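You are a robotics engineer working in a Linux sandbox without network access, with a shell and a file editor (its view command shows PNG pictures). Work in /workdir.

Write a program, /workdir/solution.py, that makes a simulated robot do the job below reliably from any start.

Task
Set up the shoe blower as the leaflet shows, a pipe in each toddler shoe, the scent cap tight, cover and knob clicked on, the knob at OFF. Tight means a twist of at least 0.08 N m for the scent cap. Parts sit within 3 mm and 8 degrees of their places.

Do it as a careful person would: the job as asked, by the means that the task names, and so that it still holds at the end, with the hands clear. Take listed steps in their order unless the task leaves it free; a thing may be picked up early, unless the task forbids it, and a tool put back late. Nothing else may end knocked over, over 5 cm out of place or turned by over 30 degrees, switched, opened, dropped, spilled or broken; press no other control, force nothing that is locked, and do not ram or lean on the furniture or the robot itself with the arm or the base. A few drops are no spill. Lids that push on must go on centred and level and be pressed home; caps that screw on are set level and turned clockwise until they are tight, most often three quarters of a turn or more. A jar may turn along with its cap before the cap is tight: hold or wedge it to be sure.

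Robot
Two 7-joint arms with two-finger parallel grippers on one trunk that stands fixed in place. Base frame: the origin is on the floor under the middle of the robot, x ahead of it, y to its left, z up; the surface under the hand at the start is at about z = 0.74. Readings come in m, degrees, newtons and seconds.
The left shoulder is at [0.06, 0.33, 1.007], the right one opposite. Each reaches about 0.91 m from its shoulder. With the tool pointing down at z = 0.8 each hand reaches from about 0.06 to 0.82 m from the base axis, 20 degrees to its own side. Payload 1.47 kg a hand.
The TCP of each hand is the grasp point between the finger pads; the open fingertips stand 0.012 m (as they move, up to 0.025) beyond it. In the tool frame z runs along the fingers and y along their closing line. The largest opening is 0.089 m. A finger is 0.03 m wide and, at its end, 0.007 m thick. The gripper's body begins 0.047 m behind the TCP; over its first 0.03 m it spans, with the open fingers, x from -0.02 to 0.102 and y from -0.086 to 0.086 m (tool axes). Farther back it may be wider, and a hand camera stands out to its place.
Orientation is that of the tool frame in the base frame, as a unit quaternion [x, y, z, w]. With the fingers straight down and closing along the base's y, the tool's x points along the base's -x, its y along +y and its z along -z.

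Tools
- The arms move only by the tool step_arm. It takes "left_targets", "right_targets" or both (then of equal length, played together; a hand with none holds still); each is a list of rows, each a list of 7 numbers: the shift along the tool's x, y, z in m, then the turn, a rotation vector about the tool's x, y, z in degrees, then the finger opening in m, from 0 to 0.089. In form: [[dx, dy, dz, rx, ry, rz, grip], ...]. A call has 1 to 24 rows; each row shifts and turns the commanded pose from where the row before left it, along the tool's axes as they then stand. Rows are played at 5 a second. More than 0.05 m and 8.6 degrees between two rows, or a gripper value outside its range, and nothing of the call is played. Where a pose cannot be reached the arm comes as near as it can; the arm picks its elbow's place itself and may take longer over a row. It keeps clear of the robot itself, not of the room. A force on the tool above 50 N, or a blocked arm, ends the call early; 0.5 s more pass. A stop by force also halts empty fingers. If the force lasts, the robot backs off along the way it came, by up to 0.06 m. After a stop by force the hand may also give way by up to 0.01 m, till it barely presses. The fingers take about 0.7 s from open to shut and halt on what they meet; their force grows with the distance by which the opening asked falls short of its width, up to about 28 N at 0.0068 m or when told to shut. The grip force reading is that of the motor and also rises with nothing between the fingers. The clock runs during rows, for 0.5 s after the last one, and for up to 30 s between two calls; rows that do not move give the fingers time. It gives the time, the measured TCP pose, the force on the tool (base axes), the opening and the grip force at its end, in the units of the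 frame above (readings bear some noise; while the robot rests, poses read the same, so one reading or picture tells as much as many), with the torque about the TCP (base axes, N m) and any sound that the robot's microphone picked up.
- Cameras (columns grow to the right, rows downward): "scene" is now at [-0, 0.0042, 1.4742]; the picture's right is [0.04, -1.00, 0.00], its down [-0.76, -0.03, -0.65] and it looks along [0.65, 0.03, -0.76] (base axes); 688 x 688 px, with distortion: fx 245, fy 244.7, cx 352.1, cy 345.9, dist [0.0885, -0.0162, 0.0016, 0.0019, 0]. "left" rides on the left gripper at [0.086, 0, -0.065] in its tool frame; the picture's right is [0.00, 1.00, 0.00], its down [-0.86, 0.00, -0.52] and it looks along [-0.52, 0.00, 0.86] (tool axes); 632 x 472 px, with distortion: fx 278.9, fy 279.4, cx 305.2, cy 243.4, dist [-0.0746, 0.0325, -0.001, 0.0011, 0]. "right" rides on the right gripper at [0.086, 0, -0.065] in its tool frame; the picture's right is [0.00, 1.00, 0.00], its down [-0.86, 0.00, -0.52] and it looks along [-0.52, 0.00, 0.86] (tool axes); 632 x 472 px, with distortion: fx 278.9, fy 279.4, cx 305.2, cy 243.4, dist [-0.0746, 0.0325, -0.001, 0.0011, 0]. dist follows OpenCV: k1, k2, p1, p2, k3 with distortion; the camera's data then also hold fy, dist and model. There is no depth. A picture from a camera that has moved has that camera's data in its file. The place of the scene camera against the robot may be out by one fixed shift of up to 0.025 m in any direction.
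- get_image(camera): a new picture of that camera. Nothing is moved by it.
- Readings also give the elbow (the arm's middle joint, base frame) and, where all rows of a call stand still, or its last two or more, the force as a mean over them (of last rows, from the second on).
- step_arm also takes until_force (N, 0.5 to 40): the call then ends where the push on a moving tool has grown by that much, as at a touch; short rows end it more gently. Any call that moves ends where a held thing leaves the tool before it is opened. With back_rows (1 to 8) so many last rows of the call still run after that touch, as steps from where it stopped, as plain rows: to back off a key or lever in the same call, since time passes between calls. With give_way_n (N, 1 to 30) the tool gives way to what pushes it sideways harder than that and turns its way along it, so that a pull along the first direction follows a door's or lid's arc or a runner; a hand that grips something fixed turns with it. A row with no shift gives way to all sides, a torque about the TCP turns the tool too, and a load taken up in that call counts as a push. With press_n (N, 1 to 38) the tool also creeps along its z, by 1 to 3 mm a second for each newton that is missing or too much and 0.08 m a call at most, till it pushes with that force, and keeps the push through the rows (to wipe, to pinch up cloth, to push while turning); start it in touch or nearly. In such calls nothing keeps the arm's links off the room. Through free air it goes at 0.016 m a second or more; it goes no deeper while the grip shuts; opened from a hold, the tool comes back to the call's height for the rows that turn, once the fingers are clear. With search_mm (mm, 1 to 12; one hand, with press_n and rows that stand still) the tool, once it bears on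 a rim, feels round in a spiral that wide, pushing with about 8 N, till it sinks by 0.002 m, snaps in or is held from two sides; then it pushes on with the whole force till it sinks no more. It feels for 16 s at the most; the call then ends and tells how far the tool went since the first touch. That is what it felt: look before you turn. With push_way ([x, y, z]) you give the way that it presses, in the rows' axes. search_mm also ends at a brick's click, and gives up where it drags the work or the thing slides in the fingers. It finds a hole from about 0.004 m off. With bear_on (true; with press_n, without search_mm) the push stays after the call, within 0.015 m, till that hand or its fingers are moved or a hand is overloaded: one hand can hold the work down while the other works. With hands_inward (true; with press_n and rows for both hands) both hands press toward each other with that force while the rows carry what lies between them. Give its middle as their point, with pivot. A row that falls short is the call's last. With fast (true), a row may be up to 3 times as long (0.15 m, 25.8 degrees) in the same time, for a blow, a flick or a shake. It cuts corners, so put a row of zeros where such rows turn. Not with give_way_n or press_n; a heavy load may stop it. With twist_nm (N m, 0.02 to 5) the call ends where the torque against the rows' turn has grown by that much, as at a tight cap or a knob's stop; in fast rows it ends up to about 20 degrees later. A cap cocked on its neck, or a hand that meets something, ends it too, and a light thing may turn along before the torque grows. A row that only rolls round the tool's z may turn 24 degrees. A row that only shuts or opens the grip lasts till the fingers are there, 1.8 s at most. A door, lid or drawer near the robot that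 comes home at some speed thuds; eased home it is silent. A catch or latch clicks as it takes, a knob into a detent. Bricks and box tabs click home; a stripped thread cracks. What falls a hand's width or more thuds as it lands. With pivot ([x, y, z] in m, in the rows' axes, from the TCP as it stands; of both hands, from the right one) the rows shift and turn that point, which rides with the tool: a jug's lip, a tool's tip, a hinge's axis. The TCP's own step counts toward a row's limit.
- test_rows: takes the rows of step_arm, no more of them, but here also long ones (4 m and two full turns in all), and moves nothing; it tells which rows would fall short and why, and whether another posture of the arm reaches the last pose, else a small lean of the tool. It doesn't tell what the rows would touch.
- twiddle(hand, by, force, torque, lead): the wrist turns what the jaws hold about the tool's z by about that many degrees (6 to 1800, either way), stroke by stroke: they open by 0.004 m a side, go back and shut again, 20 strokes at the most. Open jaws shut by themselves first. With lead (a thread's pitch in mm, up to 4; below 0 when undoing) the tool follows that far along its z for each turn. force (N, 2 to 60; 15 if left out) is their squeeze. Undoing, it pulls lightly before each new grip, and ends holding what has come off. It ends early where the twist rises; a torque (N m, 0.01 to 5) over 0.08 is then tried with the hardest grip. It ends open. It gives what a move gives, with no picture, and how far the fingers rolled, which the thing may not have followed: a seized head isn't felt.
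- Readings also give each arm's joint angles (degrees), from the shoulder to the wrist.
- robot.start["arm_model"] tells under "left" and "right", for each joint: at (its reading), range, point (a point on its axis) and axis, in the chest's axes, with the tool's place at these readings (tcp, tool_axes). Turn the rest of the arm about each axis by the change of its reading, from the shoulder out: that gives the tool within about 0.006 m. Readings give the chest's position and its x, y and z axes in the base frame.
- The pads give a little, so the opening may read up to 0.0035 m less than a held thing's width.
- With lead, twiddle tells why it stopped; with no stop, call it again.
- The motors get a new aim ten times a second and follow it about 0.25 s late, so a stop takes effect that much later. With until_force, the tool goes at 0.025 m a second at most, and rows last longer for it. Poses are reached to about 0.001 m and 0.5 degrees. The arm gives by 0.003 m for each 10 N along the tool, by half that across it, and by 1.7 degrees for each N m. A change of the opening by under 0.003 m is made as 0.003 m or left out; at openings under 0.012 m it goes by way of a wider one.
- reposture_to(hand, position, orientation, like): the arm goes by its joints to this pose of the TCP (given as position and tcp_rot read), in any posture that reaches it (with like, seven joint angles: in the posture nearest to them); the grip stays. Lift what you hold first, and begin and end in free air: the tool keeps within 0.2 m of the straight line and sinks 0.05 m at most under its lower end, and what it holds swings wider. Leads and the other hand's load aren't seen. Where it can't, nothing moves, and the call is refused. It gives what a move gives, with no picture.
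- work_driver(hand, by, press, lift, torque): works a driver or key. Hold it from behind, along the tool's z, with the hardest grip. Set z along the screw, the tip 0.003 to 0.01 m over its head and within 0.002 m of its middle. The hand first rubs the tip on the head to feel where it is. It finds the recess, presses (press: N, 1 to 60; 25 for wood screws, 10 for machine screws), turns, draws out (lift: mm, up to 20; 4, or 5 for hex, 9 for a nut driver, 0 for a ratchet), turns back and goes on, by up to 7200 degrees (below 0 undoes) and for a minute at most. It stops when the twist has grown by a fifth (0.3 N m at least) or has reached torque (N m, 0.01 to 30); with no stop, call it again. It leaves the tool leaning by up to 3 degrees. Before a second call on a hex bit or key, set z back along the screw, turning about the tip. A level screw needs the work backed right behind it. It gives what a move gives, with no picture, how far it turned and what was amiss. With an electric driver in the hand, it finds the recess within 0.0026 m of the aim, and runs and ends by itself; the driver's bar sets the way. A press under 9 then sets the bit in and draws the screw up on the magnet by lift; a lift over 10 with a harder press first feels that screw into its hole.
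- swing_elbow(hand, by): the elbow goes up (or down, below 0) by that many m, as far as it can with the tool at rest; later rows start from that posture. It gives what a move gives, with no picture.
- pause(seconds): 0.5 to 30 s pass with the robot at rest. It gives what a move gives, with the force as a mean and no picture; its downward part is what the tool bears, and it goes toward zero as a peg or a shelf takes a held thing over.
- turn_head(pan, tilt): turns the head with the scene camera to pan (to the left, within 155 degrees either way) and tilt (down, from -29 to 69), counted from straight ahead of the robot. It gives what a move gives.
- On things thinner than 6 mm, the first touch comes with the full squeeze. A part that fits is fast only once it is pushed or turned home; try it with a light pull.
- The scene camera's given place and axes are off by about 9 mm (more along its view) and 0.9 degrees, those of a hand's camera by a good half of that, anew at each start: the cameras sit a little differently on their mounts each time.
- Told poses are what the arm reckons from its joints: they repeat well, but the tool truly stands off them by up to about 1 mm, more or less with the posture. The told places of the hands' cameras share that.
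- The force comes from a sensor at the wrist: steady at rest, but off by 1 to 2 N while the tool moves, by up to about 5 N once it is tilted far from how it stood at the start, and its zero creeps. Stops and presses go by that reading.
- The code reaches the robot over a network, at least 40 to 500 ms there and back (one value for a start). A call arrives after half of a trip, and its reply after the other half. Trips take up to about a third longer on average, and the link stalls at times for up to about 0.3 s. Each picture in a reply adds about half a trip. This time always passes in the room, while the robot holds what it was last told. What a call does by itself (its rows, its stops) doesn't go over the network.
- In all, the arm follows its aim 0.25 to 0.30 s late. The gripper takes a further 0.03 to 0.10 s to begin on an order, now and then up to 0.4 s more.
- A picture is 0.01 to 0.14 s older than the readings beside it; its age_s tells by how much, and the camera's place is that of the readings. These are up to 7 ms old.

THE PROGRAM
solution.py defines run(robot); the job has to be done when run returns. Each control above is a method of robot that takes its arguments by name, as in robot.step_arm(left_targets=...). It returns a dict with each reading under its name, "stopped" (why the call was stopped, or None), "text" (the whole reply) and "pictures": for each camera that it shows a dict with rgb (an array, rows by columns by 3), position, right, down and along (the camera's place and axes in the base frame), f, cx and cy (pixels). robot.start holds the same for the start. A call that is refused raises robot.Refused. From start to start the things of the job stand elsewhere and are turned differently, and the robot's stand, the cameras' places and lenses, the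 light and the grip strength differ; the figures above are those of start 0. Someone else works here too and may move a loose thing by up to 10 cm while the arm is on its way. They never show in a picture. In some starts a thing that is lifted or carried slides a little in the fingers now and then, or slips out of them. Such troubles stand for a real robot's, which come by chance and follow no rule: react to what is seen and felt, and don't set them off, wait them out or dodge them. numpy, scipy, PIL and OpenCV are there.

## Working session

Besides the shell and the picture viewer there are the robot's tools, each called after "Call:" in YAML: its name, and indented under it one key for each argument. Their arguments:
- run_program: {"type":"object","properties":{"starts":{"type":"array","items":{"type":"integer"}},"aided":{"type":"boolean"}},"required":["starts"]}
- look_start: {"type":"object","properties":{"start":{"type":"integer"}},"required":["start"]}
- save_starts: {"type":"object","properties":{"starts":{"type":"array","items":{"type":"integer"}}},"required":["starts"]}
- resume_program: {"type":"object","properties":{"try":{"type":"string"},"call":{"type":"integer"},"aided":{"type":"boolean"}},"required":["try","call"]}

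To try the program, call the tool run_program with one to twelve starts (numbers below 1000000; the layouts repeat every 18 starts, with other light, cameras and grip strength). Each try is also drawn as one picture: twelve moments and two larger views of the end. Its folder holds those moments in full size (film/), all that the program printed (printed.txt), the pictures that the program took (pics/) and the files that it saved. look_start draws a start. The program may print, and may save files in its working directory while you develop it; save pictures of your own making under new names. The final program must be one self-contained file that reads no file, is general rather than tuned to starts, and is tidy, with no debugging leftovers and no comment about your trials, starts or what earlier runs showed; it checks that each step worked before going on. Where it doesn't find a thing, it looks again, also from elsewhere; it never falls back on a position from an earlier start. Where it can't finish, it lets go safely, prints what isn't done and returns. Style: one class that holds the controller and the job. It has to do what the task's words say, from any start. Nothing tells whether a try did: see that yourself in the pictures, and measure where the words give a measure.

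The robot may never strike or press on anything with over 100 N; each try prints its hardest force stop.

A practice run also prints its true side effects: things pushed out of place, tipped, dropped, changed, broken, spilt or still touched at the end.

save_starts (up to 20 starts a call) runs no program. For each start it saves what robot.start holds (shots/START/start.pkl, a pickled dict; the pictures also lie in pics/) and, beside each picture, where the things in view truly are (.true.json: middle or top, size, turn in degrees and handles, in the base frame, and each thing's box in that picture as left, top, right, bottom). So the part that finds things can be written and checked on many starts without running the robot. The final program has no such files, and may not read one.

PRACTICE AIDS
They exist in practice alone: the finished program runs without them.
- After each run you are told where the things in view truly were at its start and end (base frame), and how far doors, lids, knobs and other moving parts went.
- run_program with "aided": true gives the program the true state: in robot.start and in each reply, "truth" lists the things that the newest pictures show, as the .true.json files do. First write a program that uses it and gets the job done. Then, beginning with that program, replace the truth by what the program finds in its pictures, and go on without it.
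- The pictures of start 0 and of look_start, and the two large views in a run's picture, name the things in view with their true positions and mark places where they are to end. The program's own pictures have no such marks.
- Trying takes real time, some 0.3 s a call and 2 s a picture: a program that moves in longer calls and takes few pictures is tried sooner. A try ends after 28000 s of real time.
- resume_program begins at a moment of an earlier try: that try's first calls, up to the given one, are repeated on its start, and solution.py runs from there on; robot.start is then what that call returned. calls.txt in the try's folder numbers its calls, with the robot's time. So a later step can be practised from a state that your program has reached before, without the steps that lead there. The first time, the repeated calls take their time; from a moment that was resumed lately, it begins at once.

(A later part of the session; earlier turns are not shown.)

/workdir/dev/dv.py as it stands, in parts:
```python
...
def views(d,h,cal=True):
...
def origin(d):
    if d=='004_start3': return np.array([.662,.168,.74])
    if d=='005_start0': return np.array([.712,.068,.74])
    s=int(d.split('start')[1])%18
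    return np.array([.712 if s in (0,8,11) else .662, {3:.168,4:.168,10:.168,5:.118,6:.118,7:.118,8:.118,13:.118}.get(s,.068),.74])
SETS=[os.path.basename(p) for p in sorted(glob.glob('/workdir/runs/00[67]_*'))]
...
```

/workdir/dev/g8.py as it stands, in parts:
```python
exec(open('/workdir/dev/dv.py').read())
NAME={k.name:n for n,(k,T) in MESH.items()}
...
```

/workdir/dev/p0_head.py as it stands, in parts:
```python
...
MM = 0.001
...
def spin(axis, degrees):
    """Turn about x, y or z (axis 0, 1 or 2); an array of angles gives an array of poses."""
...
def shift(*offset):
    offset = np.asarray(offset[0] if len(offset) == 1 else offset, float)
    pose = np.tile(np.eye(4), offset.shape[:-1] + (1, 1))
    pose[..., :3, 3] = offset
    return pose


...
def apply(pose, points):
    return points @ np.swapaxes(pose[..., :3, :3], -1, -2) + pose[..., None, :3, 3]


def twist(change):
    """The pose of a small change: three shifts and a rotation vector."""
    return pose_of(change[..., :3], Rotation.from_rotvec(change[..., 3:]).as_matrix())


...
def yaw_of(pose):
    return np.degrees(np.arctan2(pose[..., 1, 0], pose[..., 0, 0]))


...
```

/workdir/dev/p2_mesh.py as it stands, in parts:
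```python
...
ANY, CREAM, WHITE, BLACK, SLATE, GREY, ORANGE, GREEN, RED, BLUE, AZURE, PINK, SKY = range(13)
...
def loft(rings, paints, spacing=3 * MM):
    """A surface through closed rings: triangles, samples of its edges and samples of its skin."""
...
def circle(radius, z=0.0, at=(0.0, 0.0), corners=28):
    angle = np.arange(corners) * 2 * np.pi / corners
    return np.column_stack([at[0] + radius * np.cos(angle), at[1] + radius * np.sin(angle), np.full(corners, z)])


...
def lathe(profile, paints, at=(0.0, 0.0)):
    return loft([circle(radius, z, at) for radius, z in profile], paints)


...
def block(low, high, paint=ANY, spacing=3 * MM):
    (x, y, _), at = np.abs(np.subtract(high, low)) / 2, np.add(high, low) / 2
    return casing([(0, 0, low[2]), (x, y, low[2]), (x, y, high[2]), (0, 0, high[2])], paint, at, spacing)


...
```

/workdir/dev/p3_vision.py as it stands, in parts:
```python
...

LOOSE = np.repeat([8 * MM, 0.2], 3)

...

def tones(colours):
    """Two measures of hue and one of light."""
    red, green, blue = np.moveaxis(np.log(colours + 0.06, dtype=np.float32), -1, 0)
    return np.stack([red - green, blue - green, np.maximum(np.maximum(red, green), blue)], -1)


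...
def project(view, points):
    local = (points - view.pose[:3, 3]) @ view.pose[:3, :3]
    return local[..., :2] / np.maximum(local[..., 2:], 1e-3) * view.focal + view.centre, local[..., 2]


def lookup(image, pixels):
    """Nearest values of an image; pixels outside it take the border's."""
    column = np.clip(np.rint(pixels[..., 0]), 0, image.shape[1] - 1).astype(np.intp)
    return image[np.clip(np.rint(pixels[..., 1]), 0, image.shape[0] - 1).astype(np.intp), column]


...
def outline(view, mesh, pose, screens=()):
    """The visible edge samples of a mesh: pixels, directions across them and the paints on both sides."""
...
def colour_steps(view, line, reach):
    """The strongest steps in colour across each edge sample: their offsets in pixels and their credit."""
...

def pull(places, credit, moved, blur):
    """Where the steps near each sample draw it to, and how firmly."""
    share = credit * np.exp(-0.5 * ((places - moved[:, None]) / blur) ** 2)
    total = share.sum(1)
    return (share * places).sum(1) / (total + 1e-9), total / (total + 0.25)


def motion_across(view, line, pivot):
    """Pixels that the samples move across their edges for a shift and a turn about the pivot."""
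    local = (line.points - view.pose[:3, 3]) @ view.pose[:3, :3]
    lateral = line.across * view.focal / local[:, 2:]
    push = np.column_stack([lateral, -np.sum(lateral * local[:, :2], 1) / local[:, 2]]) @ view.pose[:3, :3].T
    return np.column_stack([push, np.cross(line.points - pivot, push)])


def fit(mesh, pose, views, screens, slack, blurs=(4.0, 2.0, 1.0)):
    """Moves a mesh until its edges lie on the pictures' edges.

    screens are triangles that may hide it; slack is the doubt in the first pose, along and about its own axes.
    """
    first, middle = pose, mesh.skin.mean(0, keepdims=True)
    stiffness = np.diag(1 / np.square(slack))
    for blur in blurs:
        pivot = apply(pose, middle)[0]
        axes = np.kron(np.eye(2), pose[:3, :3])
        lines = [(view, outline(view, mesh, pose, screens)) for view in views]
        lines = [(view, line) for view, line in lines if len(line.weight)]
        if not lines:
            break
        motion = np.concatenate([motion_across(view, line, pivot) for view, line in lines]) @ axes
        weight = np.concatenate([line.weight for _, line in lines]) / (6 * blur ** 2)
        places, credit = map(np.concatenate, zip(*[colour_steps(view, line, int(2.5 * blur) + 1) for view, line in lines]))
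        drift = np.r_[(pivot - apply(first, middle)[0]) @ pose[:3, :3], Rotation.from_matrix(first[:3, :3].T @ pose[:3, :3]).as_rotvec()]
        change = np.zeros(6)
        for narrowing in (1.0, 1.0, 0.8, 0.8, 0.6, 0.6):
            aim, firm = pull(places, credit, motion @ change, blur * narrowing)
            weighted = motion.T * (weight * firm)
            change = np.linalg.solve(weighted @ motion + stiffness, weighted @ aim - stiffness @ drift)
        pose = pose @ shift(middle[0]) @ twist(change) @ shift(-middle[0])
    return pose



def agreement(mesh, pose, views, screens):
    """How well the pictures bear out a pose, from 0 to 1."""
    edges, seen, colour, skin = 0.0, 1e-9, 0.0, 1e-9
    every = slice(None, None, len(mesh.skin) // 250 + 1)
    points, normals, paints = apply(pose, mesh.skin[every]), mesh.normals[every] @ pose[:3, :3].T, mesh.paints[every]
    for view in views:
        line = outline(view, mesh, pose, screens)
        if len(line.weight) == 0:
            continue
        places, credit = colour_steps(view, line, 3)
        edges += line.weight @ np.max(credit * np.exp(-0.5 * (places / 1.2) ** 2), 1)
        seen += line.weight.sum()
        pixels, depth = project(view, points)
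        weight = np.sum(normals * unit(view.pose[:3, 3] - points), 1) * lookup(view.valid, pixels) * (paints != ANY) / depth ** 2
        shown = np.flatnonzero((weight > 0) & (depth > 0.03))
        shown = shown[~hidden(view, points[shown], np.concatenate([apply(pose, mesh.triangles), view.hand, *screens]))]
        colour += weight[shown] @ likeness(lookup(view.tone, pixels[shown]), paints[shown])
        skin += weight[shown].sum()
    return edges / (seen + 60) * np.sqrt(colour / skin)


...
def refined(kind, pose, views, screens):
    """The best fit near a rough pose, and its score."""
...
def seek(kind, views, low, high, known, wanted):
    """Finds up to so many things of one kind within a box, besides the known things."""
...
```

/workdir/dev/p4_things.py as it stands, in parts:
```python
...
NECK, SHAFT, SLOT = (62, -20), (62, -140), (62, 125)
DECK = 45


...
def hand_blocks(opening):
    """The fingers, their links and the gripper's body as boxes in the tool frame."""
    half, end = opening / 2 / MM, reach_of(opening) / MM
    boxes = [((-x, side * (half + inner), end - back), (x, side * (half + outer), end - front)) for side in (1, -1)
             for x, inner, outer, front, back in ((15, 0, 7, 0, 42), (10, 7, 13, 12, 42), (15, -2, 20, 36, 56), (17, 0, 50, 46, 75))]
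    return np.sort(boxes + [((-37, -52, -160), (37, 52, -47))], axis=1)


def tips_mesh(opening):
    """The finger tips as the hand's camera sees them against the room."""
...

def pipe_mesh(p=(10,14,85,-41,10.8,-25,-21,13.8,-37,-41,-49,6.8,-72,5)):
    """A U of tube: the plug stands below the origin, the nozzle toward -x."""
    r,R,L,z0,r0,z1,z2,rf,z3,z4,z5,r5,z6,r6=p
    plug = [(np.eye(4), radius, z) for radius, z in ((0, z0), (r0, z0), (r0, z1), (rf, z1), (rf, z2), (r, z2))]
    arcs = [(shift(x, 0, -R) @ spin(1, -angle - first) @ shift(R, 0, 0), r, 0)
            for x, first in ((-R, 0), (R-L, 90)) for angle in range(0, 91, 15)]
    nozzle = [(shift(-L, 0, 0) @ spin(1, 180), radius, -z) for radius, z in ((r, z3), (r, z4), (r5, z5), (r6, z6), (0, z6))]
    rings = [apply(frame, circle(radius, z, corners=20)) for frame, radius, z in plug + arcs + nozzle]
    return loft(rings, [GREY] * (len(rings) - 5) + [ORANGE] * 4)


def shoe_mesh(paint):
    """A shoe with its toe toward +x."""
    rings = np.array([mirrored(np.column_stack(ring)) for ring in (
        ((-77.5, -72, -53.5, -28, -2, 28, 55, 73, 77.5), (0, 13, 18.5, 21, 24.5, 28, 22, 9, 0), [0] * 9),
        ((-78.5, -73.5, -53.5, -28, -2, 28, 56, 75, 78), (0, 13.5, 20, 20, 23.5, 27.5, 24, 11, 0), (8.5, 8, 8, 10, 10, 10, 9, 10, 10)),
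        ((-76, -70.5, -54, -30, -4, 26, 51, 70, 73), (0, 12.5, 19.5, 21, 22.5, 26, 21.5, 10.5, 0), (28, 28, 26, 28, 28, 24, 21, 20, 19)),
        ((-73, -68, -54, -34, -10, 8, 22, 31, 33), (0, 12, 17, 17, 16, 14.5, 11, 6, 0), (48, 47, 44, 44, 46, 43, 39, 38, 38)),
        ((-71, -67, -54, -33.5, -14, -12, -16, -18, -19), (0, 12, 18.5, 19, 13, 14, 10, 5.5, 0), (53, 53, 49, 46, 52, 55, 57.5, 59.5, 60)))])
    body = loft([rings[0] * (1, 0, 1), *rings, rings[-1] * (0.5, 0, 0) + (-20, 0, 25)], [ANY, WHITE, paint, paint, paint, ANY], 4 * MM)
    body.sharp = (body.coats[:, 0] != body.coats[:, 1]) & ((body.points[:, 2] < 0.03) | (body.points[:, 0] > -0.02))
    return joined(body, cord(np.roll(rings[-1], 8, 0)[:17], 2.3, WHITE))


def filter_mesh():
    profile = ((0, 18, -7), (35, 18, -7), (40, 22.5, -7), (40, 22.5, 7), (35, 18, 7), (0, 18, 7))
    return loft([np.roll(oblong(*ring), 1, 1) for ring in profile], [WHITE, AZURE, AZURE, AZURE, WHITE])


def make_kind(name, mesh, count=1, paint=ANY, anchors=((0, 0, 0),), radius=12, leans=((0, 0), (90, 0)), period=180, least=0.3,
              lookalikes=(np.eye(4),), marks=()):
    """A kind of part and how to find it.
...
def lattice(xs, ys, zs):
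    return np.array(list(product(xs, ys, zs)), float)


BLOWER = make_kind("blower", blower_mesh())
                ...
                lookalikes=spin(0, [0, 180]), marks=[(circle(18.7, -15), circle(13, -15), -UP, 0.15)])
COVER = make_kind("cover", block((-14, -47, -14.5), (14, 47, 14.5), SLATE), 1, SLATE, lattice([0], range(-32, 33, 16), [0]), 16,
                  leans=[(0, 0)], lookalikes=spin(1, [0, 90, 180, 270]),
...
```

View /workdir/v/a.png

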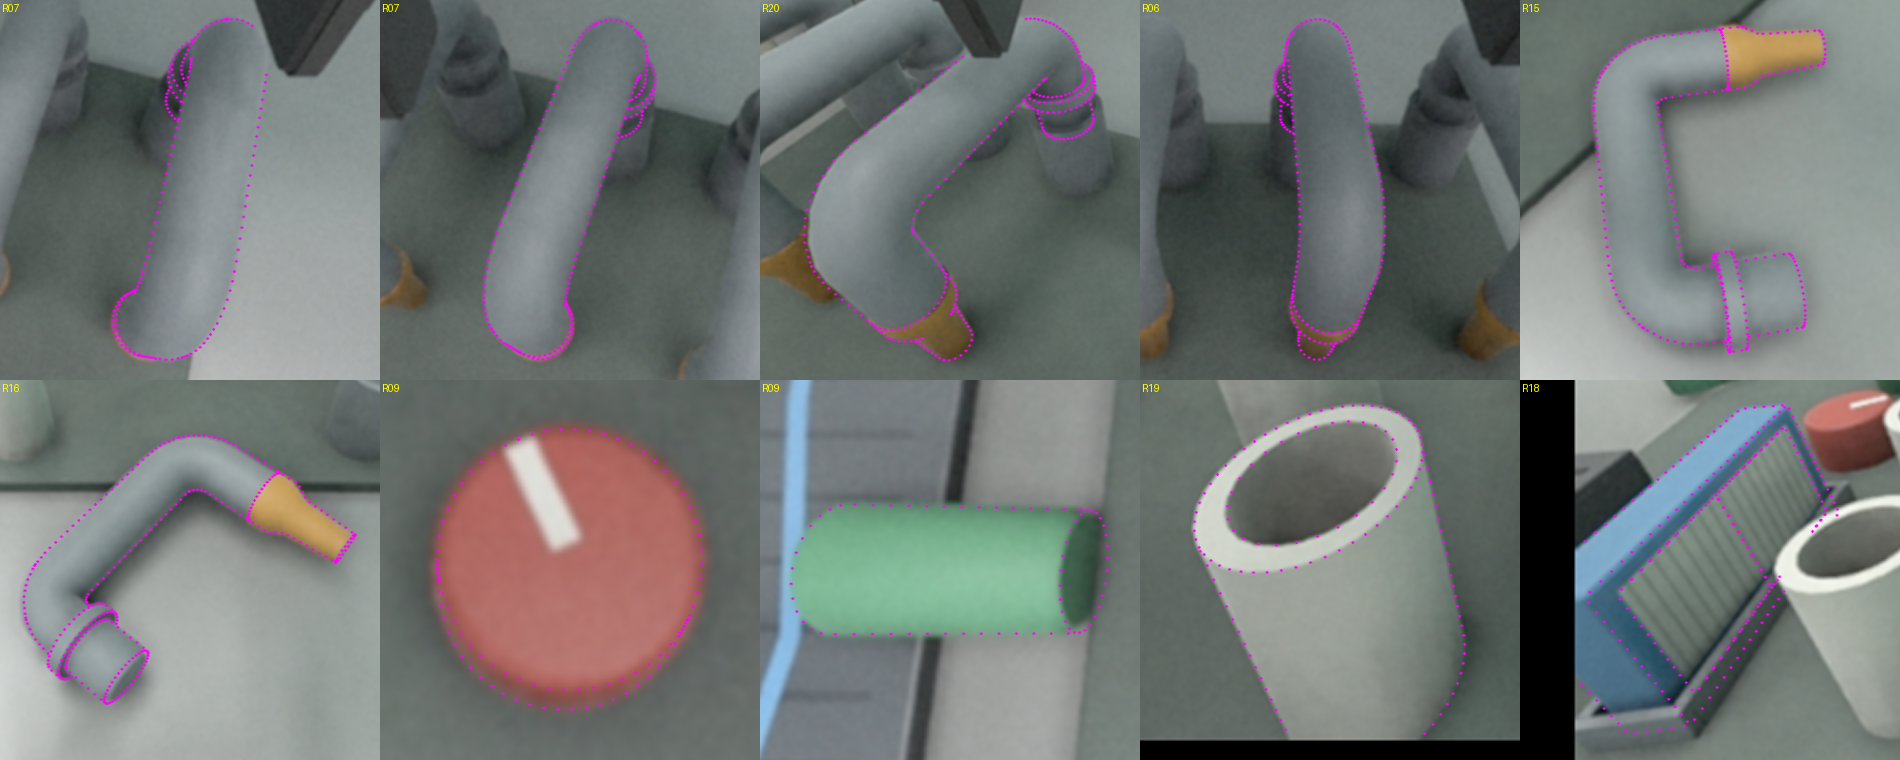

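```bash
cd /workdir
python3 - <<'E'
s=open('dev/p4_things.py').read()
a=s.index('def pipe_mesh'); b=s.index('def shoe_mesh')
s=s[:a]+'''def pipe_mesh():
    """A U of tube: its bar runs from the origin along -x, the plug stands below the origin and the nozzle below the far end."""
    plug = [(np.eye(4), radius, z) for radius, z in ((0, -41.5), (10.7, -41.5), (10.7, -25), (13.9, -25), (13.9, -20), (10.5, -20))]
    bends = [(shift(x, 0, -15) @ spin(1, -first - angle) @ shift(15, 0, 0), 10.5, 0)
             for x, first in ((-15, 0), (-70, 90)) for angle in range(0, 91, 15)]
    nozzle = [(shift(-85, 0, 0) @ spin(1, 180), radius, z) for radius, z in ((10.5, 35.5), (10.5, 43), (7.3, 49.5), (5.9, 71), (0, 71))]
    rings = [apply(frame, circle(radius, z, corners=20)) for frame, radius, z in plug + bends + nozzle]
    return loft(rings, [GREY] * (len(rings) - 5) + [ORANGE] * 4)


'''+s[b:]
s=s.replace("((0, 18, -7), (35, 18, -7), (40, 22.5, -7), (40, 22.5, 7), (35, 18, 7), (0, 18, 7))","((0, 0, -6.8), (34.7, 17.6, -6.8), (39.9, 22.4, -6.8), (39.9, 22.4, 6.8), (34.7, 17.6, 6.8), (0, 0, 6.8))")
s=s.replace("block((-14, -47, -14.5), (14, 47, 14.5), SLATE)","block((-13.9, -46.9, -14.5), (13.9, 46.9, 14.5), SLATE)")
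s+='''CUP = make_kind("cup", lathe([(15, -17), (15, 17), (11.5, 17), (11.5, 0)], [GREY, GREY, ANY]), 4, GREY, radius=15, leans=[(0, 0)], period=15)


def spot_blower(view):
    """The blower's rough pose, from the pink and blue outlines on its mat, and how well they match."""
    def sharpened(warmth):
        return (gaussian_filter(warmth, 1.6) - gaussian_filter(warmth, 5)).astype(np.float32)

    cell, half, mesh = 3 * MM, 80, BLOWER.mesh
    grid = np.stack(np.meshgrid(np.arange(0.1, 1.1, cell), np.arange(-0.7, 0.7, cell), [TABLE + MAT], indexing="ij"), -1)[:, :, 0]
    pixels, depth = project(view, grid)
    tone = lookup(view.tone, pixels)
    warmth = sharpened(np.clip(tone[..., 0] - tone[..., 1], -0.4, 0.4) * lookup(view.clear, pixels) * (depth > 0.05))
    printed, best = np.isin(mesh.paints, (PINK, SKY)), (-1.0, None)
    for yaw in range(-60, 61, 3):
        frame = spin(2, yaw) @ shift(-SHOE_X * MM, 0, 0)
        row, column = np.rint(apply(frame, mesh.skin[printed])[:, :2] / cell + half).astype(int).T
        pattern = np.zeros((2 * half + 1,) * 2)
        pattern[row, column] = np.where(mesh.paints[printed] == PINK, 1, -1)
        _, match, _, (column, row) = cv2.minMaxLoc(cv2.matchTemplate(warmth + 1e-3 * np.sin(grid[..., 0] * 1e3, dtype=np.float32), sharpened(pattern), cv2.TM_CCORR_NORMED))
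        if match > best[0]:
            best = (match, shift(*grid[row + half, column + half, :2], TABLE) @ frame)
    return best


def deck_colour(views, pose):
    """The colour of the blower's top, which serves as white."""
    points, colours = apply(pose, lattice((22, 28, 34, 40), range(-195, 196, 10), [DECK]) * MM), []
    for view in views:
        pixels, depth = project(view, points)
        colours.append(lookup(view.rgb, pixels)[lookup(view.clear, pixels) & (depth > 0.05)])
    return np.percentile(np.concatenate(colours), 65, axis=0)


def calibrate(views, mount, pose, blurs, screens=()):
    """Finds how a camera sits on its hand, and where the blower stands, from the blower's and the finger tips' edges."""
    doubt = np.r_[[12 * MM] * 3, [0.012] * 3, 0.05, 0.05, 0.5 * MM, 2e-4, 2e-4, 0.05]
    first, values = shift(*pose[:2, 3], TABLE) @ spin(2, yaw_of(pose)), np.r_[mount, np.zeros(6)]
    for blur in blurs:
        pose, rows = first @ twist(values[6:]), []
        for view in views:
            view.pose = view.told @ twist(values[:6])
            bare = Record(**{**vars(view), "hand": view.hand[:0]})
            lines = [(outline(view, BLOWER.mesh, pose, screens), 1)]
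            lines += [(outline(bare, tips_mesh(view.opening), view.tool), 0)] * (blur < 5)
            for line, fixed in lines:
                if len(line.weight):
                    motion = np.c_[-motion_across(view, line, view.pose[:3, 3]) @ np.kron(np.eye(2), view.pose[:3, :3]),
                                   motion_across(view, line, pose[:3, 3]) @ np.kron(np.eye(2), pose[:3, :3]) * fixed]
                    rows.append((motion, line.weight, *colour_steps(view, line, int(2.5 * blur) + 1)))
        values += step_toward(rows, blur, doubt, values)
    for view in views:
        view.pose = view.told @ twist(values[:6])
    return values[:6], first @ twist(values[6:])
'''
s=s.replace("DECK = 45\n","DECK, SHOE_X = 45, -123\nTABLE, MAT = 0.74, 6 * MM\n")
open('dev/p4_things.py','w').write(s)

s=open('dev/p3_vision.py').read()
a=s.index('def fit('); b=s.index('def agreement')
s=s[:a]+'''def step_toward(rows, blur, doubt, drift):
    """The change of some values that draws edge samples onto the steps near them.

    rows hold the samples' motions for each value, their weights and their steps; drift is the change made so far.
    """
    motion, weight, places, credit = map(np.concatenate, zip(*rows))
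    stiffness, change = np.diag(1 / np.square(doubt)), np.zeros(len(doubt))
    for narrowing in (1.0, 1.0, 0.8, 0.8, 0.6, 0.6):
        share = credit * np.exp(-0.5 * ((places - (motion @ change)[:, None]) / (blur * narrowing)) ** 2)
        total = share.sum(1) + 1e-9
        weighted = motion.T * (weight / (6 * blur ** 2) * total / (total + 0.25))
        change = np.linalg.solve(weighted @ motion + stiffness, weighted @ ((share * places).sum(1) / total) - stiffness @ drift)
    return change


def fit(mesh, pose, views, screens, doubt, blurs=(4.0, 2.0, 1.0), axes=np.eye(3)):
    """Moves a mesh until its edges lie on the pictures' edges.

    screens are triangles that may hide it; doubt is that in the first pose, along and about the given axes.
    """
    first, middle, axes = pose, mesh.skin.mean(0, keepdims=True), np.kron(np.eye(2), axes)
    for blur in blurs:
        pivot = apply(pose, middle)[0]
        lines = [(view, outline(view, mesh, pose, screens)) for view in views]
        rows = [(motion_across(view, line, pivot) @ axes, line.weight, *colour_steps(view, line, int(2.5 * blur) + 1))
                for view, line in lines if len(line.weight)]
        if rows:
            drift = np.r_[pivot - apply(first, middle)[0], Rotation.from_matrix(pose[:3, :3] @ first[:3, :3].T).as_rotvec()]
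            pose = shift(pivot) @ twist(axes @ step_toward(rows, blur, doubt, drift @ axes)) @ shift(-pivot) @ pose
    return pose


'''+s[b:]
a=s.index('def pull('); b=s.index('def motion_across'); pull=s[a:b]
s=s[:a]+s[b:]
s=s.replace('''def tones(''','''def settle_view(view, mount, white):
    """Completes a view with its camera's true place, its tones and the gripper's shape in it."""
    view.pose, view.white = view.told @ twist(mount), np.float32(white)
    view.tone = tones(view.rgb / view.white)
    blocks = [apply(view.tool, BOX * (high - low + 2) * MM + (low - 1) * MM) for low, high in hand_blocks(view.opening)]
    view.hand, clear = np.concatenate(blocks), view.valid.astype(np.uint8)
    for corners in blocks:
        pixels, depth = project(view, corners.reshape(-1, 3))
        if np.sum(depth > 5 * MM) > 3:
            cv2.fillConvexPoly(clear, cv2.convexHull(np.clip(pixels[depth > 5 * MM], -3000, 3000).astype(np.int32)), 0)
    view.clear = clear > 0
    return view


def tones(''')
s=s.replace('LOOSE = np','BOX = block((0, 0, 0), (1, 1, 1)).triangles / MM\nLOOSE = np')
open('dev/p3_vision.py','w').write(s)
open('dev/dv.py','a').write(pull)
E
cat > dev/g12.py <<'E'
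exec(open('/workdir/dev/dv.py').read())
rng=np.random.default_rng(1)
for d in SETS[int(sys.argv[1])::2]:
  for h,order in (('L',(0,1,2,3)),('R',(3,0,1,2))):
    V=views(d,h); V=[V[i] for i in order]; old=V[0].mount; o=origin(d); t=time.time()
    mount=np.zeros(6); white=(200,197,180); settle_view(V[0],mount,white); m,pose=spot_blower(V[0]); txt='%s %s match %.2f %s %d'%(d[9:],h,m,((pose[:3,3]-o)*1000).round(),yaw_of(pose))
    for n in range(1,5):
        for v in V[:n]: settle_view(v,mount,white)
        mount,pose=calibrate(V[:n],mount,pose,(12,8,5.5,4,2.5,1.5)); white=deck_colour(V[:n],pose); txt+=' %s'%((pose[:2,3]-o[:2])*1000).round()
    for v in V: settle_view(v,mount,white)
    mount,pose=calibrate(V,mount,pose,(1.5,1,1))
    print(txt,'->',(pose[:3,3]-o)*1000,'%.2f'%yaw_of(pose),(mount[:3]*1000).round(),(mount-old)[:3]*1000,np.degrees(mount-old)[3:],'%.2f %ds'%(agreement(BLOWER.mesh,pose,V,[]),time.time()-t),flush=True)
E
export OMP_NUM_THREADS=1; python3 dev/g12.py 0 & python3 dev/g12.py 1; wait
```

```text
1 L match 0.79 [2. 0. 0.] 0 [-0. -1.] [-0. -1.] [ 0. -1.] [ 1. -0.] -> [ 0.46 -0.43  0.28] -0.13 [-1.  1. -3.] [-0.53 -0.6  -0.62] [-0.12  0.04  0.13] 0.78 1s
11 L match 0.67 [ 0. -3.  0.] 0 [-7. -0.] [ 0. -0.] [0. 0.] [1. 0.] -> [ 0.48  0.29 -0.26] -0.02 [ 1.  1. 10.] [-0.66 -0.41 -0.07] [-0.09  0.09  0.06] 0.80 1s
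11 R match 0.61 [ -9. -12.   0.] 0 [-6. -3.] [-1. -1.] [-1. -1.] [-1. -1.] -> [-0.85 -1.13 -1.35] -0.02 [-4.  7. -2.] [ 0.38 -1.87  1.14] [-0.19 -0.08 -0.04] 0.77 1s
1 R match 0.73 [11.  3.  0.] 0 [10.  4.] [1. 1.] [2. 1.] [2. 1.] -> [1.87 0.9  0.36] 0.19 [  4.  -2. -12.] [ 0.02  0.19 -0.66] [-0.02  0.08 -0.06] 0.72 1s
2 L match 0.64 [-4. -6.  0.] 0 [-5. -3.] [ 0. -0.] [ 0. -0.] [ 0. -0.] -> [ 0.14 -0.21 -0.32] 0.04 [ 3.  4. -3.] [-0.21 -0.28  0.21] [-0.02  0.03 -0.02] 0.83 1s
7 L match 0.76 [ 5. -2.  0.] 0 [-0. -0.] [0. 0.] [0. 0.] [0. 0.] -> [ 0.21  0.18 -0.39] 0.03 [-0. -3. -0.] [-0.48 -0.37  0.16] [-0.05  0.09  0.02] 0.82 1s
7 R match 0.54 [ 5. -8.  0.] 0 [9. 2.] [0. 1.] [ 1. -1.] [ 1. -1.] -> [ 0.63 -0.81 -1.72] -0.05 [  4.   3. -13.] [0.16 0.95 1.47] [ 0.32 -0.06  0.02] 0.73 1s
2 R match 0.76 [5. 6. 0.] 0 [-0.  2.] [-0.  1.] [0. 1.] [0. 1.] -> [ 0.33  1.15 -0.23] 0.21 [-2. -3. -5.] [-0.27  0.23 -0.25] [ 0.02  0.13 -0.07] 0.75 1s
21 L match 0.66 [ 5. -4.  0.] 0 [-5. -1.] [0. 0.] [1. 0.] [1. 0.] -> [ 0.55  0.24 -0.17] 0.05 [ 4. -3.  8.] [-0.41 -0.51  0.01] [-0.08  0.07 -0.01] 0.76 1s
18 L match 0.76 [0. 0. 0.] 0 [0. 1.] [0. 0.] [0. 0.] [0. 0.] -> [ 0.19  0.3  -0.23] 0.01 [-1. -1. -0.] [-0.21 -0.3   0.21] [-0.04  0.01 -0.  ] 0.81 1s
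18 R match 0.70 [ 0. -3.  0.] 0 [-1.  1.] [ 0. -1.] [ 0. -1.] [-0. -1.] -> [-0.07 -0.84 -0.6 ] 0.02 [ 1.  0. -7.] [ 0.08 -0.35  0.45] [-0.06 -0.04 -0.01] 0.74 1s
21 R match 0.35 [  2. -13.   0.] 0 [3. 4.] [-0.  3.] [-0.  1.] [0. 1.] -> [ 0.2   0.64 -4.47] -0.14 [  5.   7. -14.] [0.31 0.77 4.09] [ 0.56 -0.1   0.08] 0.67 1s
23 L match 0.73 [-1. -5.  0.] 0 [-5. -3.] [-0. -1.] [-0. -0.] [-0. -0.] -> [-0.1  -0.08 -0.12] -0.07 [1. 2. 3.] [-0.52 -0.02 -0.03] [-0.03  0.04  0.09] 0.80 1s
26 L match 0.49 [ 6. -2.  0.] 0 [ 5. -2.] [ 1. -2.] [ 1. -0.] [1. 0.] -> [ 0.15  0.04 -1.33] 0.02 [  3.  -1. -15.] [ 0.6  -0.88  1.23] [-0.01 -0.09 -0.09] 0.81 1s
23 R match 0.58 [-4. -5.  0.] 0 [0. 1.] [0. 0.] [0. 0.] [0. 0.] -> [ 0.18  0.02 -0.68] -0.01 [-3.  2. -8.] [ 0.07 -0.24  0.45] [-0.03  0.    0.02] 0.76 0s
26 R match 0.79 [ 3. -2.  0.] 0 [ 0. -0.] [ 1. -1.] [ 1. -0.] [ 1. -0.] -> [ 1.19 -0.09  0.12] -0.02 [2. 1. 1.] [-0.24 -0.45 -0.2 ] [-0.15  0.02  0.05] 0.75 0s
27 L match 0.78 [2. 0. 0.] 0 [1. 1.] [ 0. -0.] [ 1. -0.] [ 1. -0.] -> [ 0.77 -0.08  0.17] 0.09 [ 2. -1. -1.] [-0.29 -0.08 -0.22] [-0.03  0.03 -0.03] 0.79 1s
30 L match 0.71 [-4. -6.  0.] 0 [-7. -3.] [0. 0.] [0. 1.] [0. 1.] -> [ 0.33  1.06 -0.66] 0.01 [5. 3. 8.] [-0.89 -0.51  0.44] [-0.08  0.12  0.05] 0.82 1s
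27 R match 0.81 [-4.  0.  0.] 0 [-5.  2.] [ 0. -0.] [ 0. -0.] [ 1. -0.] -> [ 0.5  -0.47 -0.33] 0.10 [-6.  1.  3.] [ 0.35 -0.64  0.14] [-0.09 -0.03 -0.09] 0.76 1s
30 R match 0.72 [-4. -3.  0.] 0 [0. 2.] [1. 1.] [1. 2.] [1. 2.] -> [1.36 1.65 0.22] 0.06 [-2.  1.  1.] [-0.05 -0.06 -0.19] [-0.06  0.   -0.01] 0.74 1s
31 L match 0.73 [5. 1. 0.] 0 [6. 2.] [ 0. -0.] [0. 0.] [0. 0.] -> [ 0.27  0.25 -0.38] 0.00 [ -0.  -1. -10.] [-0.46 -0.24  0.29] [-0.02  0.04  0.02] 0.79 1s
32 L match 0.72 [ 2. -3.  0.] 0 [-4. -2.] [ 0. -2.] [ 1. -1.] [ 1. -1.] -> [ 1.05 -0.89  0.41] -0.15 [ 4.  4. -1.] [-0.42 -0.7  -0.96] [-0.13  0.01  0.14] 0.76 1s
31 R match 0.54 [ -1. -11.   0.] 0 [1. 2.] [-0. -0.] [-0. -0.] [-0. -0.] -> [-0.47 -0.39 -0.33] 0.00 [  4.   4. -10.] [-0.06 -0.22  0.22] [-0.01 -0.01 -0.  ] 0.76 0s
32 R match 0.68 [-1. -6.  0.] 0 [-2. -7.] [-0. -1.] [-0. -1.] [-1. -1.] -> [-0.49 -0.87 -0.5 ] 0.00 [ 3.  4. -1.] [ 0.21 -0.86  0.39] [-0.12 -0.05 -0.04] 0.79 0s
33 L match 0.77 [ 5. -3.  0.] 0 [ 6. -2.] [1. 0.] [0. 1.] [0. 1.] -> [ 0.39  0.99 -0.4 ] 0.06 [ 2. -7. -8.] [-0.81 -0.02  0.29] [0.02 0.11 0.04] 0.77 1s
35 L match 0.70 [-7. -3.  0.] 0 [-4. -3.] [0. 1.] [1. 1.] [1. 1.] -> [ 0.49  0.94 -0.38] 0.07 [2. 6. 3.] [-0.57 -0.44  0.25] [-0.08  0.1  -0.02] 0.81 0s
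35 R match 0.76 [ -4. -12.   0.] 0 [-1. -8.] [ 0. -2.] [ 0. -1.] [ 0. -1.] -> [ 0.18 -0.63  0.3 ] -0.01 [1. 7. 3.] [-0.33 -1.37 -0.56] [-0.3   0.07  0.05] 0.73 0s
33 R match 0.73 [-7.  0.  0.] 0 [-6.  7.] [0. 0.] [0. 0.] [-0.  1.] -> [-0.03  0.49 -0.48] -0.02 [-6.  1. -4.] [ 0.13 -0.69  0.38] [-0.13 -0.05  0.01] 0.75 0s
```

```bash
cd /workdir; cat > dev/g13.py <<'E'
exec(open('/workdir/dev/dv.py').read())
ims=[]
for d,h in (('007_start21','R'),('006_start7','R'),('006_start11','R'),('007_start26','L'),('007_start27','L'),('006_start2','R')):
    v=views(d,h)[0]; print(v.opening,v.mount[:3]*1000); v.hand=v.hand[:0]
    l=outline(v,tips_mesh(v.opening),v.tool)
    im=np.clip(v.rgb,0,255); z=2.0; o=l.pixels.mean(0)-(235,75)
    im=cv2.warpAffine(im,np.array([[z,0,-o[0]*z],[0,z,-o[1]*z]]),(940,300),flags=cv2.INTER_CUBIC); im=(255*(np.clip(im,0,255)/255)**.6).astype(np.uint8)
    for p in (l.pixels-o)*z: cv2.circle(im,(int(p[0]*16),int(p[1]*16)),20,(255,0,255),-1,cv2.LINE_AA,4)
    ims.append(Image.fromarray(im))
row(ims,cols=2)
E
python3 dev/g13.py
```

```text
0.0888 [  4.3    6.02 -18.1 ]
0.0888 [  4.17   2.12 -14.51]
0.0888 [-4.02  8.39 -3.57]
0.0888 [  1.91  -0.28 -16.65]
0.0888 [ 2.63 -0.73 -0.51]
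0.0888 [-1.61 -3.   -4.32]
```

View /workdir/v/a.png

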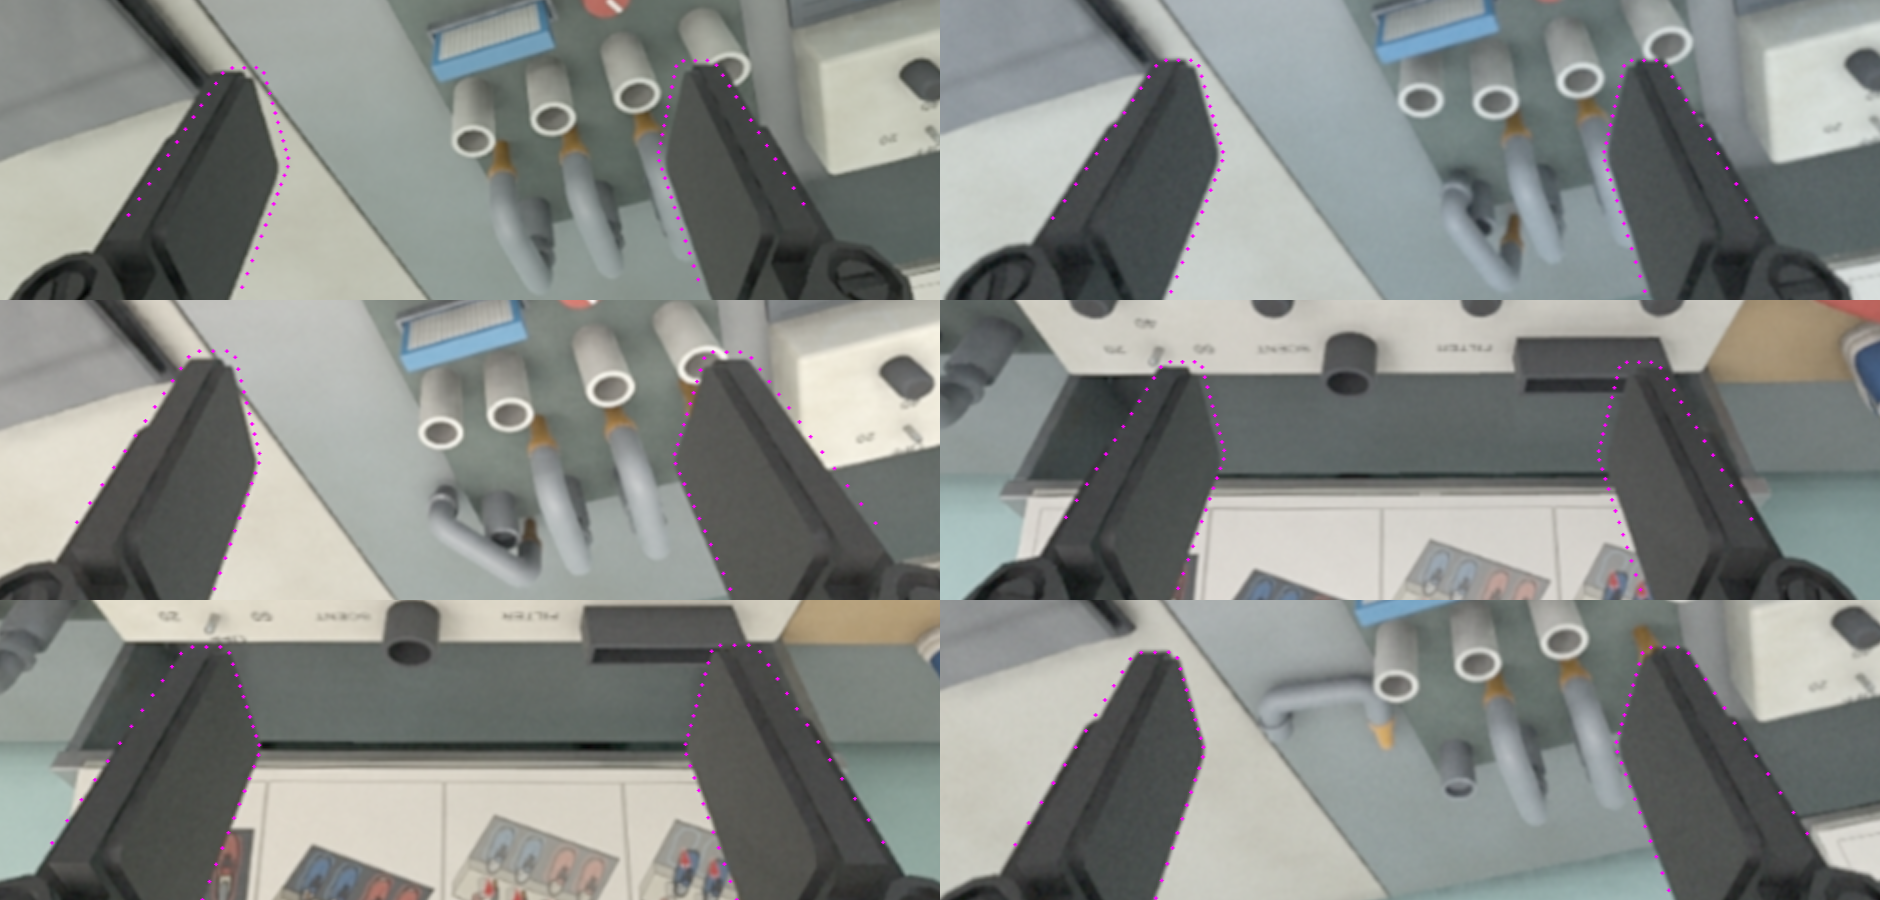

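```bash
cd /workdir; cat > dev/g14.py <<'E'
exec(open('/workdir/dev/dv.py').read())
def cal(V,x,first,blurs,sf,sk,sc):
    doubt=np.r_[[.012]*3,[.012]*3,.05,.05,.005,2e-4,2e-4,.05,sf,sk,sc,sc]
    for blur in blurs:
        pose=first@twist(x[6:12]); rows=[]
        for v in V:
            v.pose=v.told@twist(x[:6]); bare=Record(**{**vars(v),'hand':v.hand[:0]})
            for l,fx in ((outline(v,BLOWER.mesh,pose),1),(outline(bare,tips_mesh(v.opening),v.tool),0)):
                if not len(l.weight): continue
                r=l.pixels-v.centre; rad=np.sum(r*l.across,1); lens=np.c_[rad,rad*np.sum((r/v.focal)**2,1),l.across]
                pl,cr=colour_steps(v,l,int(2.5*blur)+4)
                rows.append((np.c_[-motion_across(v,l,v.pose[:3,3])@np.kron(np.eye(2),v.pose[:3,:3]),motion_across(v,l,pose[:3,3])*fx,lens],l.weight,pl-(lens@x[12:])[:,None],cr))
        x=x+step_toward(rows,blur,doubt,x)
    m,w,pl,cr=map(np.concatenate,zip(*rows)); return x,np.average(np.max(cr*np.exp(-.5*(pl/.7)**2),1),weights=w)
for d in SETS[int(sys.argv[1])::2]:
  for h in 'LR':
    V=views(d,h); x0=np.r_[V[0].mount,np.zeros(10)]; txt=d[9:]+h
    for sf,sk,sc in ((1e-6,1e-6,1e-6),(.02,1e-6,1e-6),(.02,.02,3)):
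        x,s=cal(V,x0,shift(origin(d)),(4,2.5,1.5,1,1),sf,sk,sc); txt+=' | %.2f mz %.1f o %s f %.1f%%'%(s,x[2]*1000,(x[6:9]*1000).round(1),x[12]*100)
    print(txt,'k %.3f'%x[13],x[14:].round(1))
E
export OMP_NUM_THREADS=1; python3 dev/g14.py 0 & python3 dev/g14.py 1; wait
```

```text
11L | 0.77 mz 10.1 o [ 0.5  0.3 -0.3] f -0.0% | 0.77 mz 10.3 o [ 0.4  0.3 -0. ] f -0.2% | 0.78 mz 10.2 o [0.4 0.3 0.4] f -0.2% k -0.000 [-0.7 -1. ]
11R | 0.73 mz -2.4 o [-0.8 -1.1 -1.5] f 0.0% | 0.74 mz -3.2 o [-0.7 -1.  -2.3] f 0.6% | 0.74 mz -3.1 o [-0.7 -1.  -2.6] f 0.5% k 0.002 [-0.2  0.4]
7L | 0.78 mz -0.1 o [ 0.2  0.2 -0.4] f 0.0% | 0.78 mz -0.2 o [ 0.2  0.2 -0.4] f 0.0% | 0.78 mz -0.2 o [ 0.2  0.2 -0.3] f 0.0% k 0.001 [-0.4 -0.4]
7R | 0.68 mz -12.9 o [ 0.7 -0.8 -2. ] f -0.0% | 0.71 mz -11.6 o [ 0.7 -1.  -0.9] f -0.8% | 0.70 mz -11.4 o [ 0.4 -0.9  0.7] f -1.1% k -0.000 [-0.5 -2.6]
21L | 0.71 mz 7.5 o [ 0.6  0.2 -0.2] f 0.0% | 0.71 mz 7.4 o [ 0.6  0.3 -0.3] f 0.1% | 0.71 mz 7.4 o [ 0.6  0.3 -0.1] f 0.1% k 0.000 [-0.4 -0.4]
21R | 0.58 mz -13.4 o [ 0.5  0.7 -5.5] f -0.0% | 0.65 mz -11.0 o [ 0.5  0.1 -3.3] f -1.7% | 0.61 mz -11.1 o [-0.2  0.5 -1.4] f -1.7% k -0.000 [-1.3 -3.6]
26L | 0.74 mz -15.2 o [ 0.2  0.  -1.5] f -0.0% | 0.72 mz -11.2 o [ 0.7  0.  -2. ] f -1.4% | 0.74 mz -11.1 o [ 0.4 -0.  -0.6] f -1.6% k -0.000 [-0.6 -3. ]
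26R | 0.71 mz 1.4 o [ 1.2 -0.1  0.1] f 0.0% | 0.71 mz 1.0 o [ 1.2 -0.  -0.3] f 0.3% | 0.71 mz 1.0 o [1.  0.1 0.1] f 0.2% k 0.001 [-0.2 -1. ]
30L | 0.76 mz 7.6 o [ 0.3  1.1 -0.7] f -0.0% | 0.77 mz 8.0 o [ 0.2  1.  -0.4] f -0.3% | 0.77 mz 7.9 o [0.2 1.1 0.2] f -0.2% k -0.001 [-0.9 -1.1]
30R | 0.69 mz 0.9 o [1.4 1.7 0.2] f 0.0% | 0.69 mz 0.6 o [1.4 1.7 0. ] f 0.2% | 0.69 mz 0.7 o [1.2 1.8 0.6] f 0.0% k 0.001 [-0.3 -1.2]
32L | 0.68 mz -1.4 o [ 1.  -0.9  0.4] f -0.0% | 0.68 mz -0.7 o [ 1.  -1.   0.9] f -0.5% | 0.68 mz -0.7 o [ 0.7 -1.1  2.1] f -0.6% k -0.000 [-0.5 -2.4]
32R | 0.75 mz -1.4 o [-0.5 -0.9 -0.5] f 0.0% | 0.75 mz -1.8 o [-0.4 -0.8 -1. ] f 0.3% | 0.76 mz -1.7 o [-0.5 -0.8 -1. ] f 0.2% k 0.002 [-0.5 -0. ]
35L | 0.77 mz 3.2 o [ 0.5  0.9 -0.4] f 0.0% | 0.78 mz 3.1 o [ 0.5  1.  -0.5] f 0.1% | 0.78 mz 3.1 o [ 0.6  1.  -0.5] f 0.2% k -0.000 [-0.5  0.2]
35R | 0.68 mz 2.8 o [ 0.2 -0.6  0.3] f 0.0% | 0.68 mz 2.4 o [ 0.2 -0.6 -0.1] f 0.3% | 0.68 mz 2.5 o [ 0.1 -0.6  0.7] f 0.2% k -0.001 [ 0.1 -1.4]
1L | 0.73 mz -2.6 o [ 0.5 -0.4  0.3] f -0.0% | 0.74 mz -2.3 o [ 0.4 -0.5  0.5] f -0.2% | 0.74 mz -2.3 o [ 0.3 -0.4  0.8] f -0.3% k 0.000 [-0.5 -0.7]
1R | 0.66 mz -11.7 o [1.9 0.9 0.4] f -0.0% | 0.68 mz -10.7 o [1.9 0.8 1.1] f -0.6% | 0.68 mz -10.7 o [1.8 0.8 2.1] f -0.7% k -0.001 [ 0.6 -1.7]
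2L | 0.80 mz -3.1 o [ 0.1 -0.2 -0.3] f 0.0% | 0.80 mz -3.2 o [ 0.1 -0.2 -0.4] f 0.0% | 0.80 mz -3.2 o [ 0.2 -0.2 -0.3] f 0.1% k 0.000 [-0.4 -0.2]
2R | 0.69 mz -4.6 o [ 0.3  1.1 -0.3] f -0.0% | 0.69 mz -3.7 o [0.3 1.1 0.5] f -0.6% | 0.69 mz -3.6 o [0.2 1.1 2.1] f -0.7% k -0.002 [ 0.2 -2.2]
18L | 0.78 mz -0.4 o [ 0.2  0.3 -0.2] f -0.0% | 0.78 mz -0.3 o [ 0.2  0.3 -0.2] f -0.1% | 0.78 mz -0.4 o [ 0.2  0.3 -0.1] f -0.0% k 0.000 [-0.6 -0.2]
18R | 0.69 mz -6.8 o [-0.1 -0.8 -0.7] f 0.0% | 0.69 mz -7.2 o [-0.1 -0.8 -1. ] f 0.3% | 0.69 mz -7.1 o [-0.2 -0.7 -0.5] f 0.1% k 0.001 [-0.4 -0.9]
23L | 0.76 mz 2.8 o [-0.1 -0.1 -0.1] f -0.0% | 0.76 mz 3.3 o [-0.2 -0.1  0.3] f -0.4% | 0.78 mz 3.3 o [-0.3 -0.1  0.8] f -0.4% k -0.000 [-0.9 -1.1]
23R | 0.70 mz -7.5 o [ 0.2  0.  -0.8] f -0.0% | 0.70 mz -7.2 o [ 0.2 -0.  -0.5] f -0.2% | 0.70 mz -7.2 o [0.  0.  0.3] f -0.3% k -0.000 [-0.1 -1.4]
27L | 0.74 mz -0.7 o [ 0.8 -0.1  0.2] f -0.0% | 0.74 mz -0.3 o [ 0.7 -0.1  0.5] f -0.3% | 0.75 mz -0.2 o [ 0.6 -0.2  1.1] f -0.4% k -0.000 [-0.4 -1.3]
27R | 0.72 mz 2.9 o [ 0.5 -0.5 -0.4] f -0.0% | 0.72 mz 3.2 o [ 0.5 -0.5 -0.1] f -0.2% | 0.72 mz 3.2 o [ 0.3 -0.5  0.7] f -0.3% k 0.000 [-0.2 -1.4]
31L | 0.76 mz -9.8 o [ 0.3  0.3 -0.4] f -0.0% | 0.76 mz -9.4 o [ 0.3  0.2 -0.2] f -0.2% | 0.76 mz -9.4 o [0.2 0.3 0.1] f -0.2% k 0.000 [-0.7 -0.7]
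31R | 0.74 mz -9.7 o [-0.5 -0.4 -0.4] f -0.0% | 0.74 mz -9.6 o [-0.5 -0.4 -0.2] f -0.1% | 0.74 mz -9.5 o [-0.7 -0.3  0.2] f -0.2% k 0.001 [-0.5 -1. ]
33L | 0.70 mz -8.0 o [ 0.4  1.  -0.4] f -0.0% | 0.70 mz -7.3 o [ 0.4  1.  -0.1] f -0.4% | 0.71 mz -7.3 o [0.3 1.  0.4] f -0.5% k 0.000 [-0.9 -1. ]
33R | 0.69 mz -4.3 o [-0.   0.5 -0.5] f 0.0% | 0.70 mz -5.0 o [-0.   0.6 -1.1] f 0.5% | 0.70 mz -4.9 o [-0.1  0.7 -1. ] f 0.3% k 0.002 [-0.3 -0.4]
```

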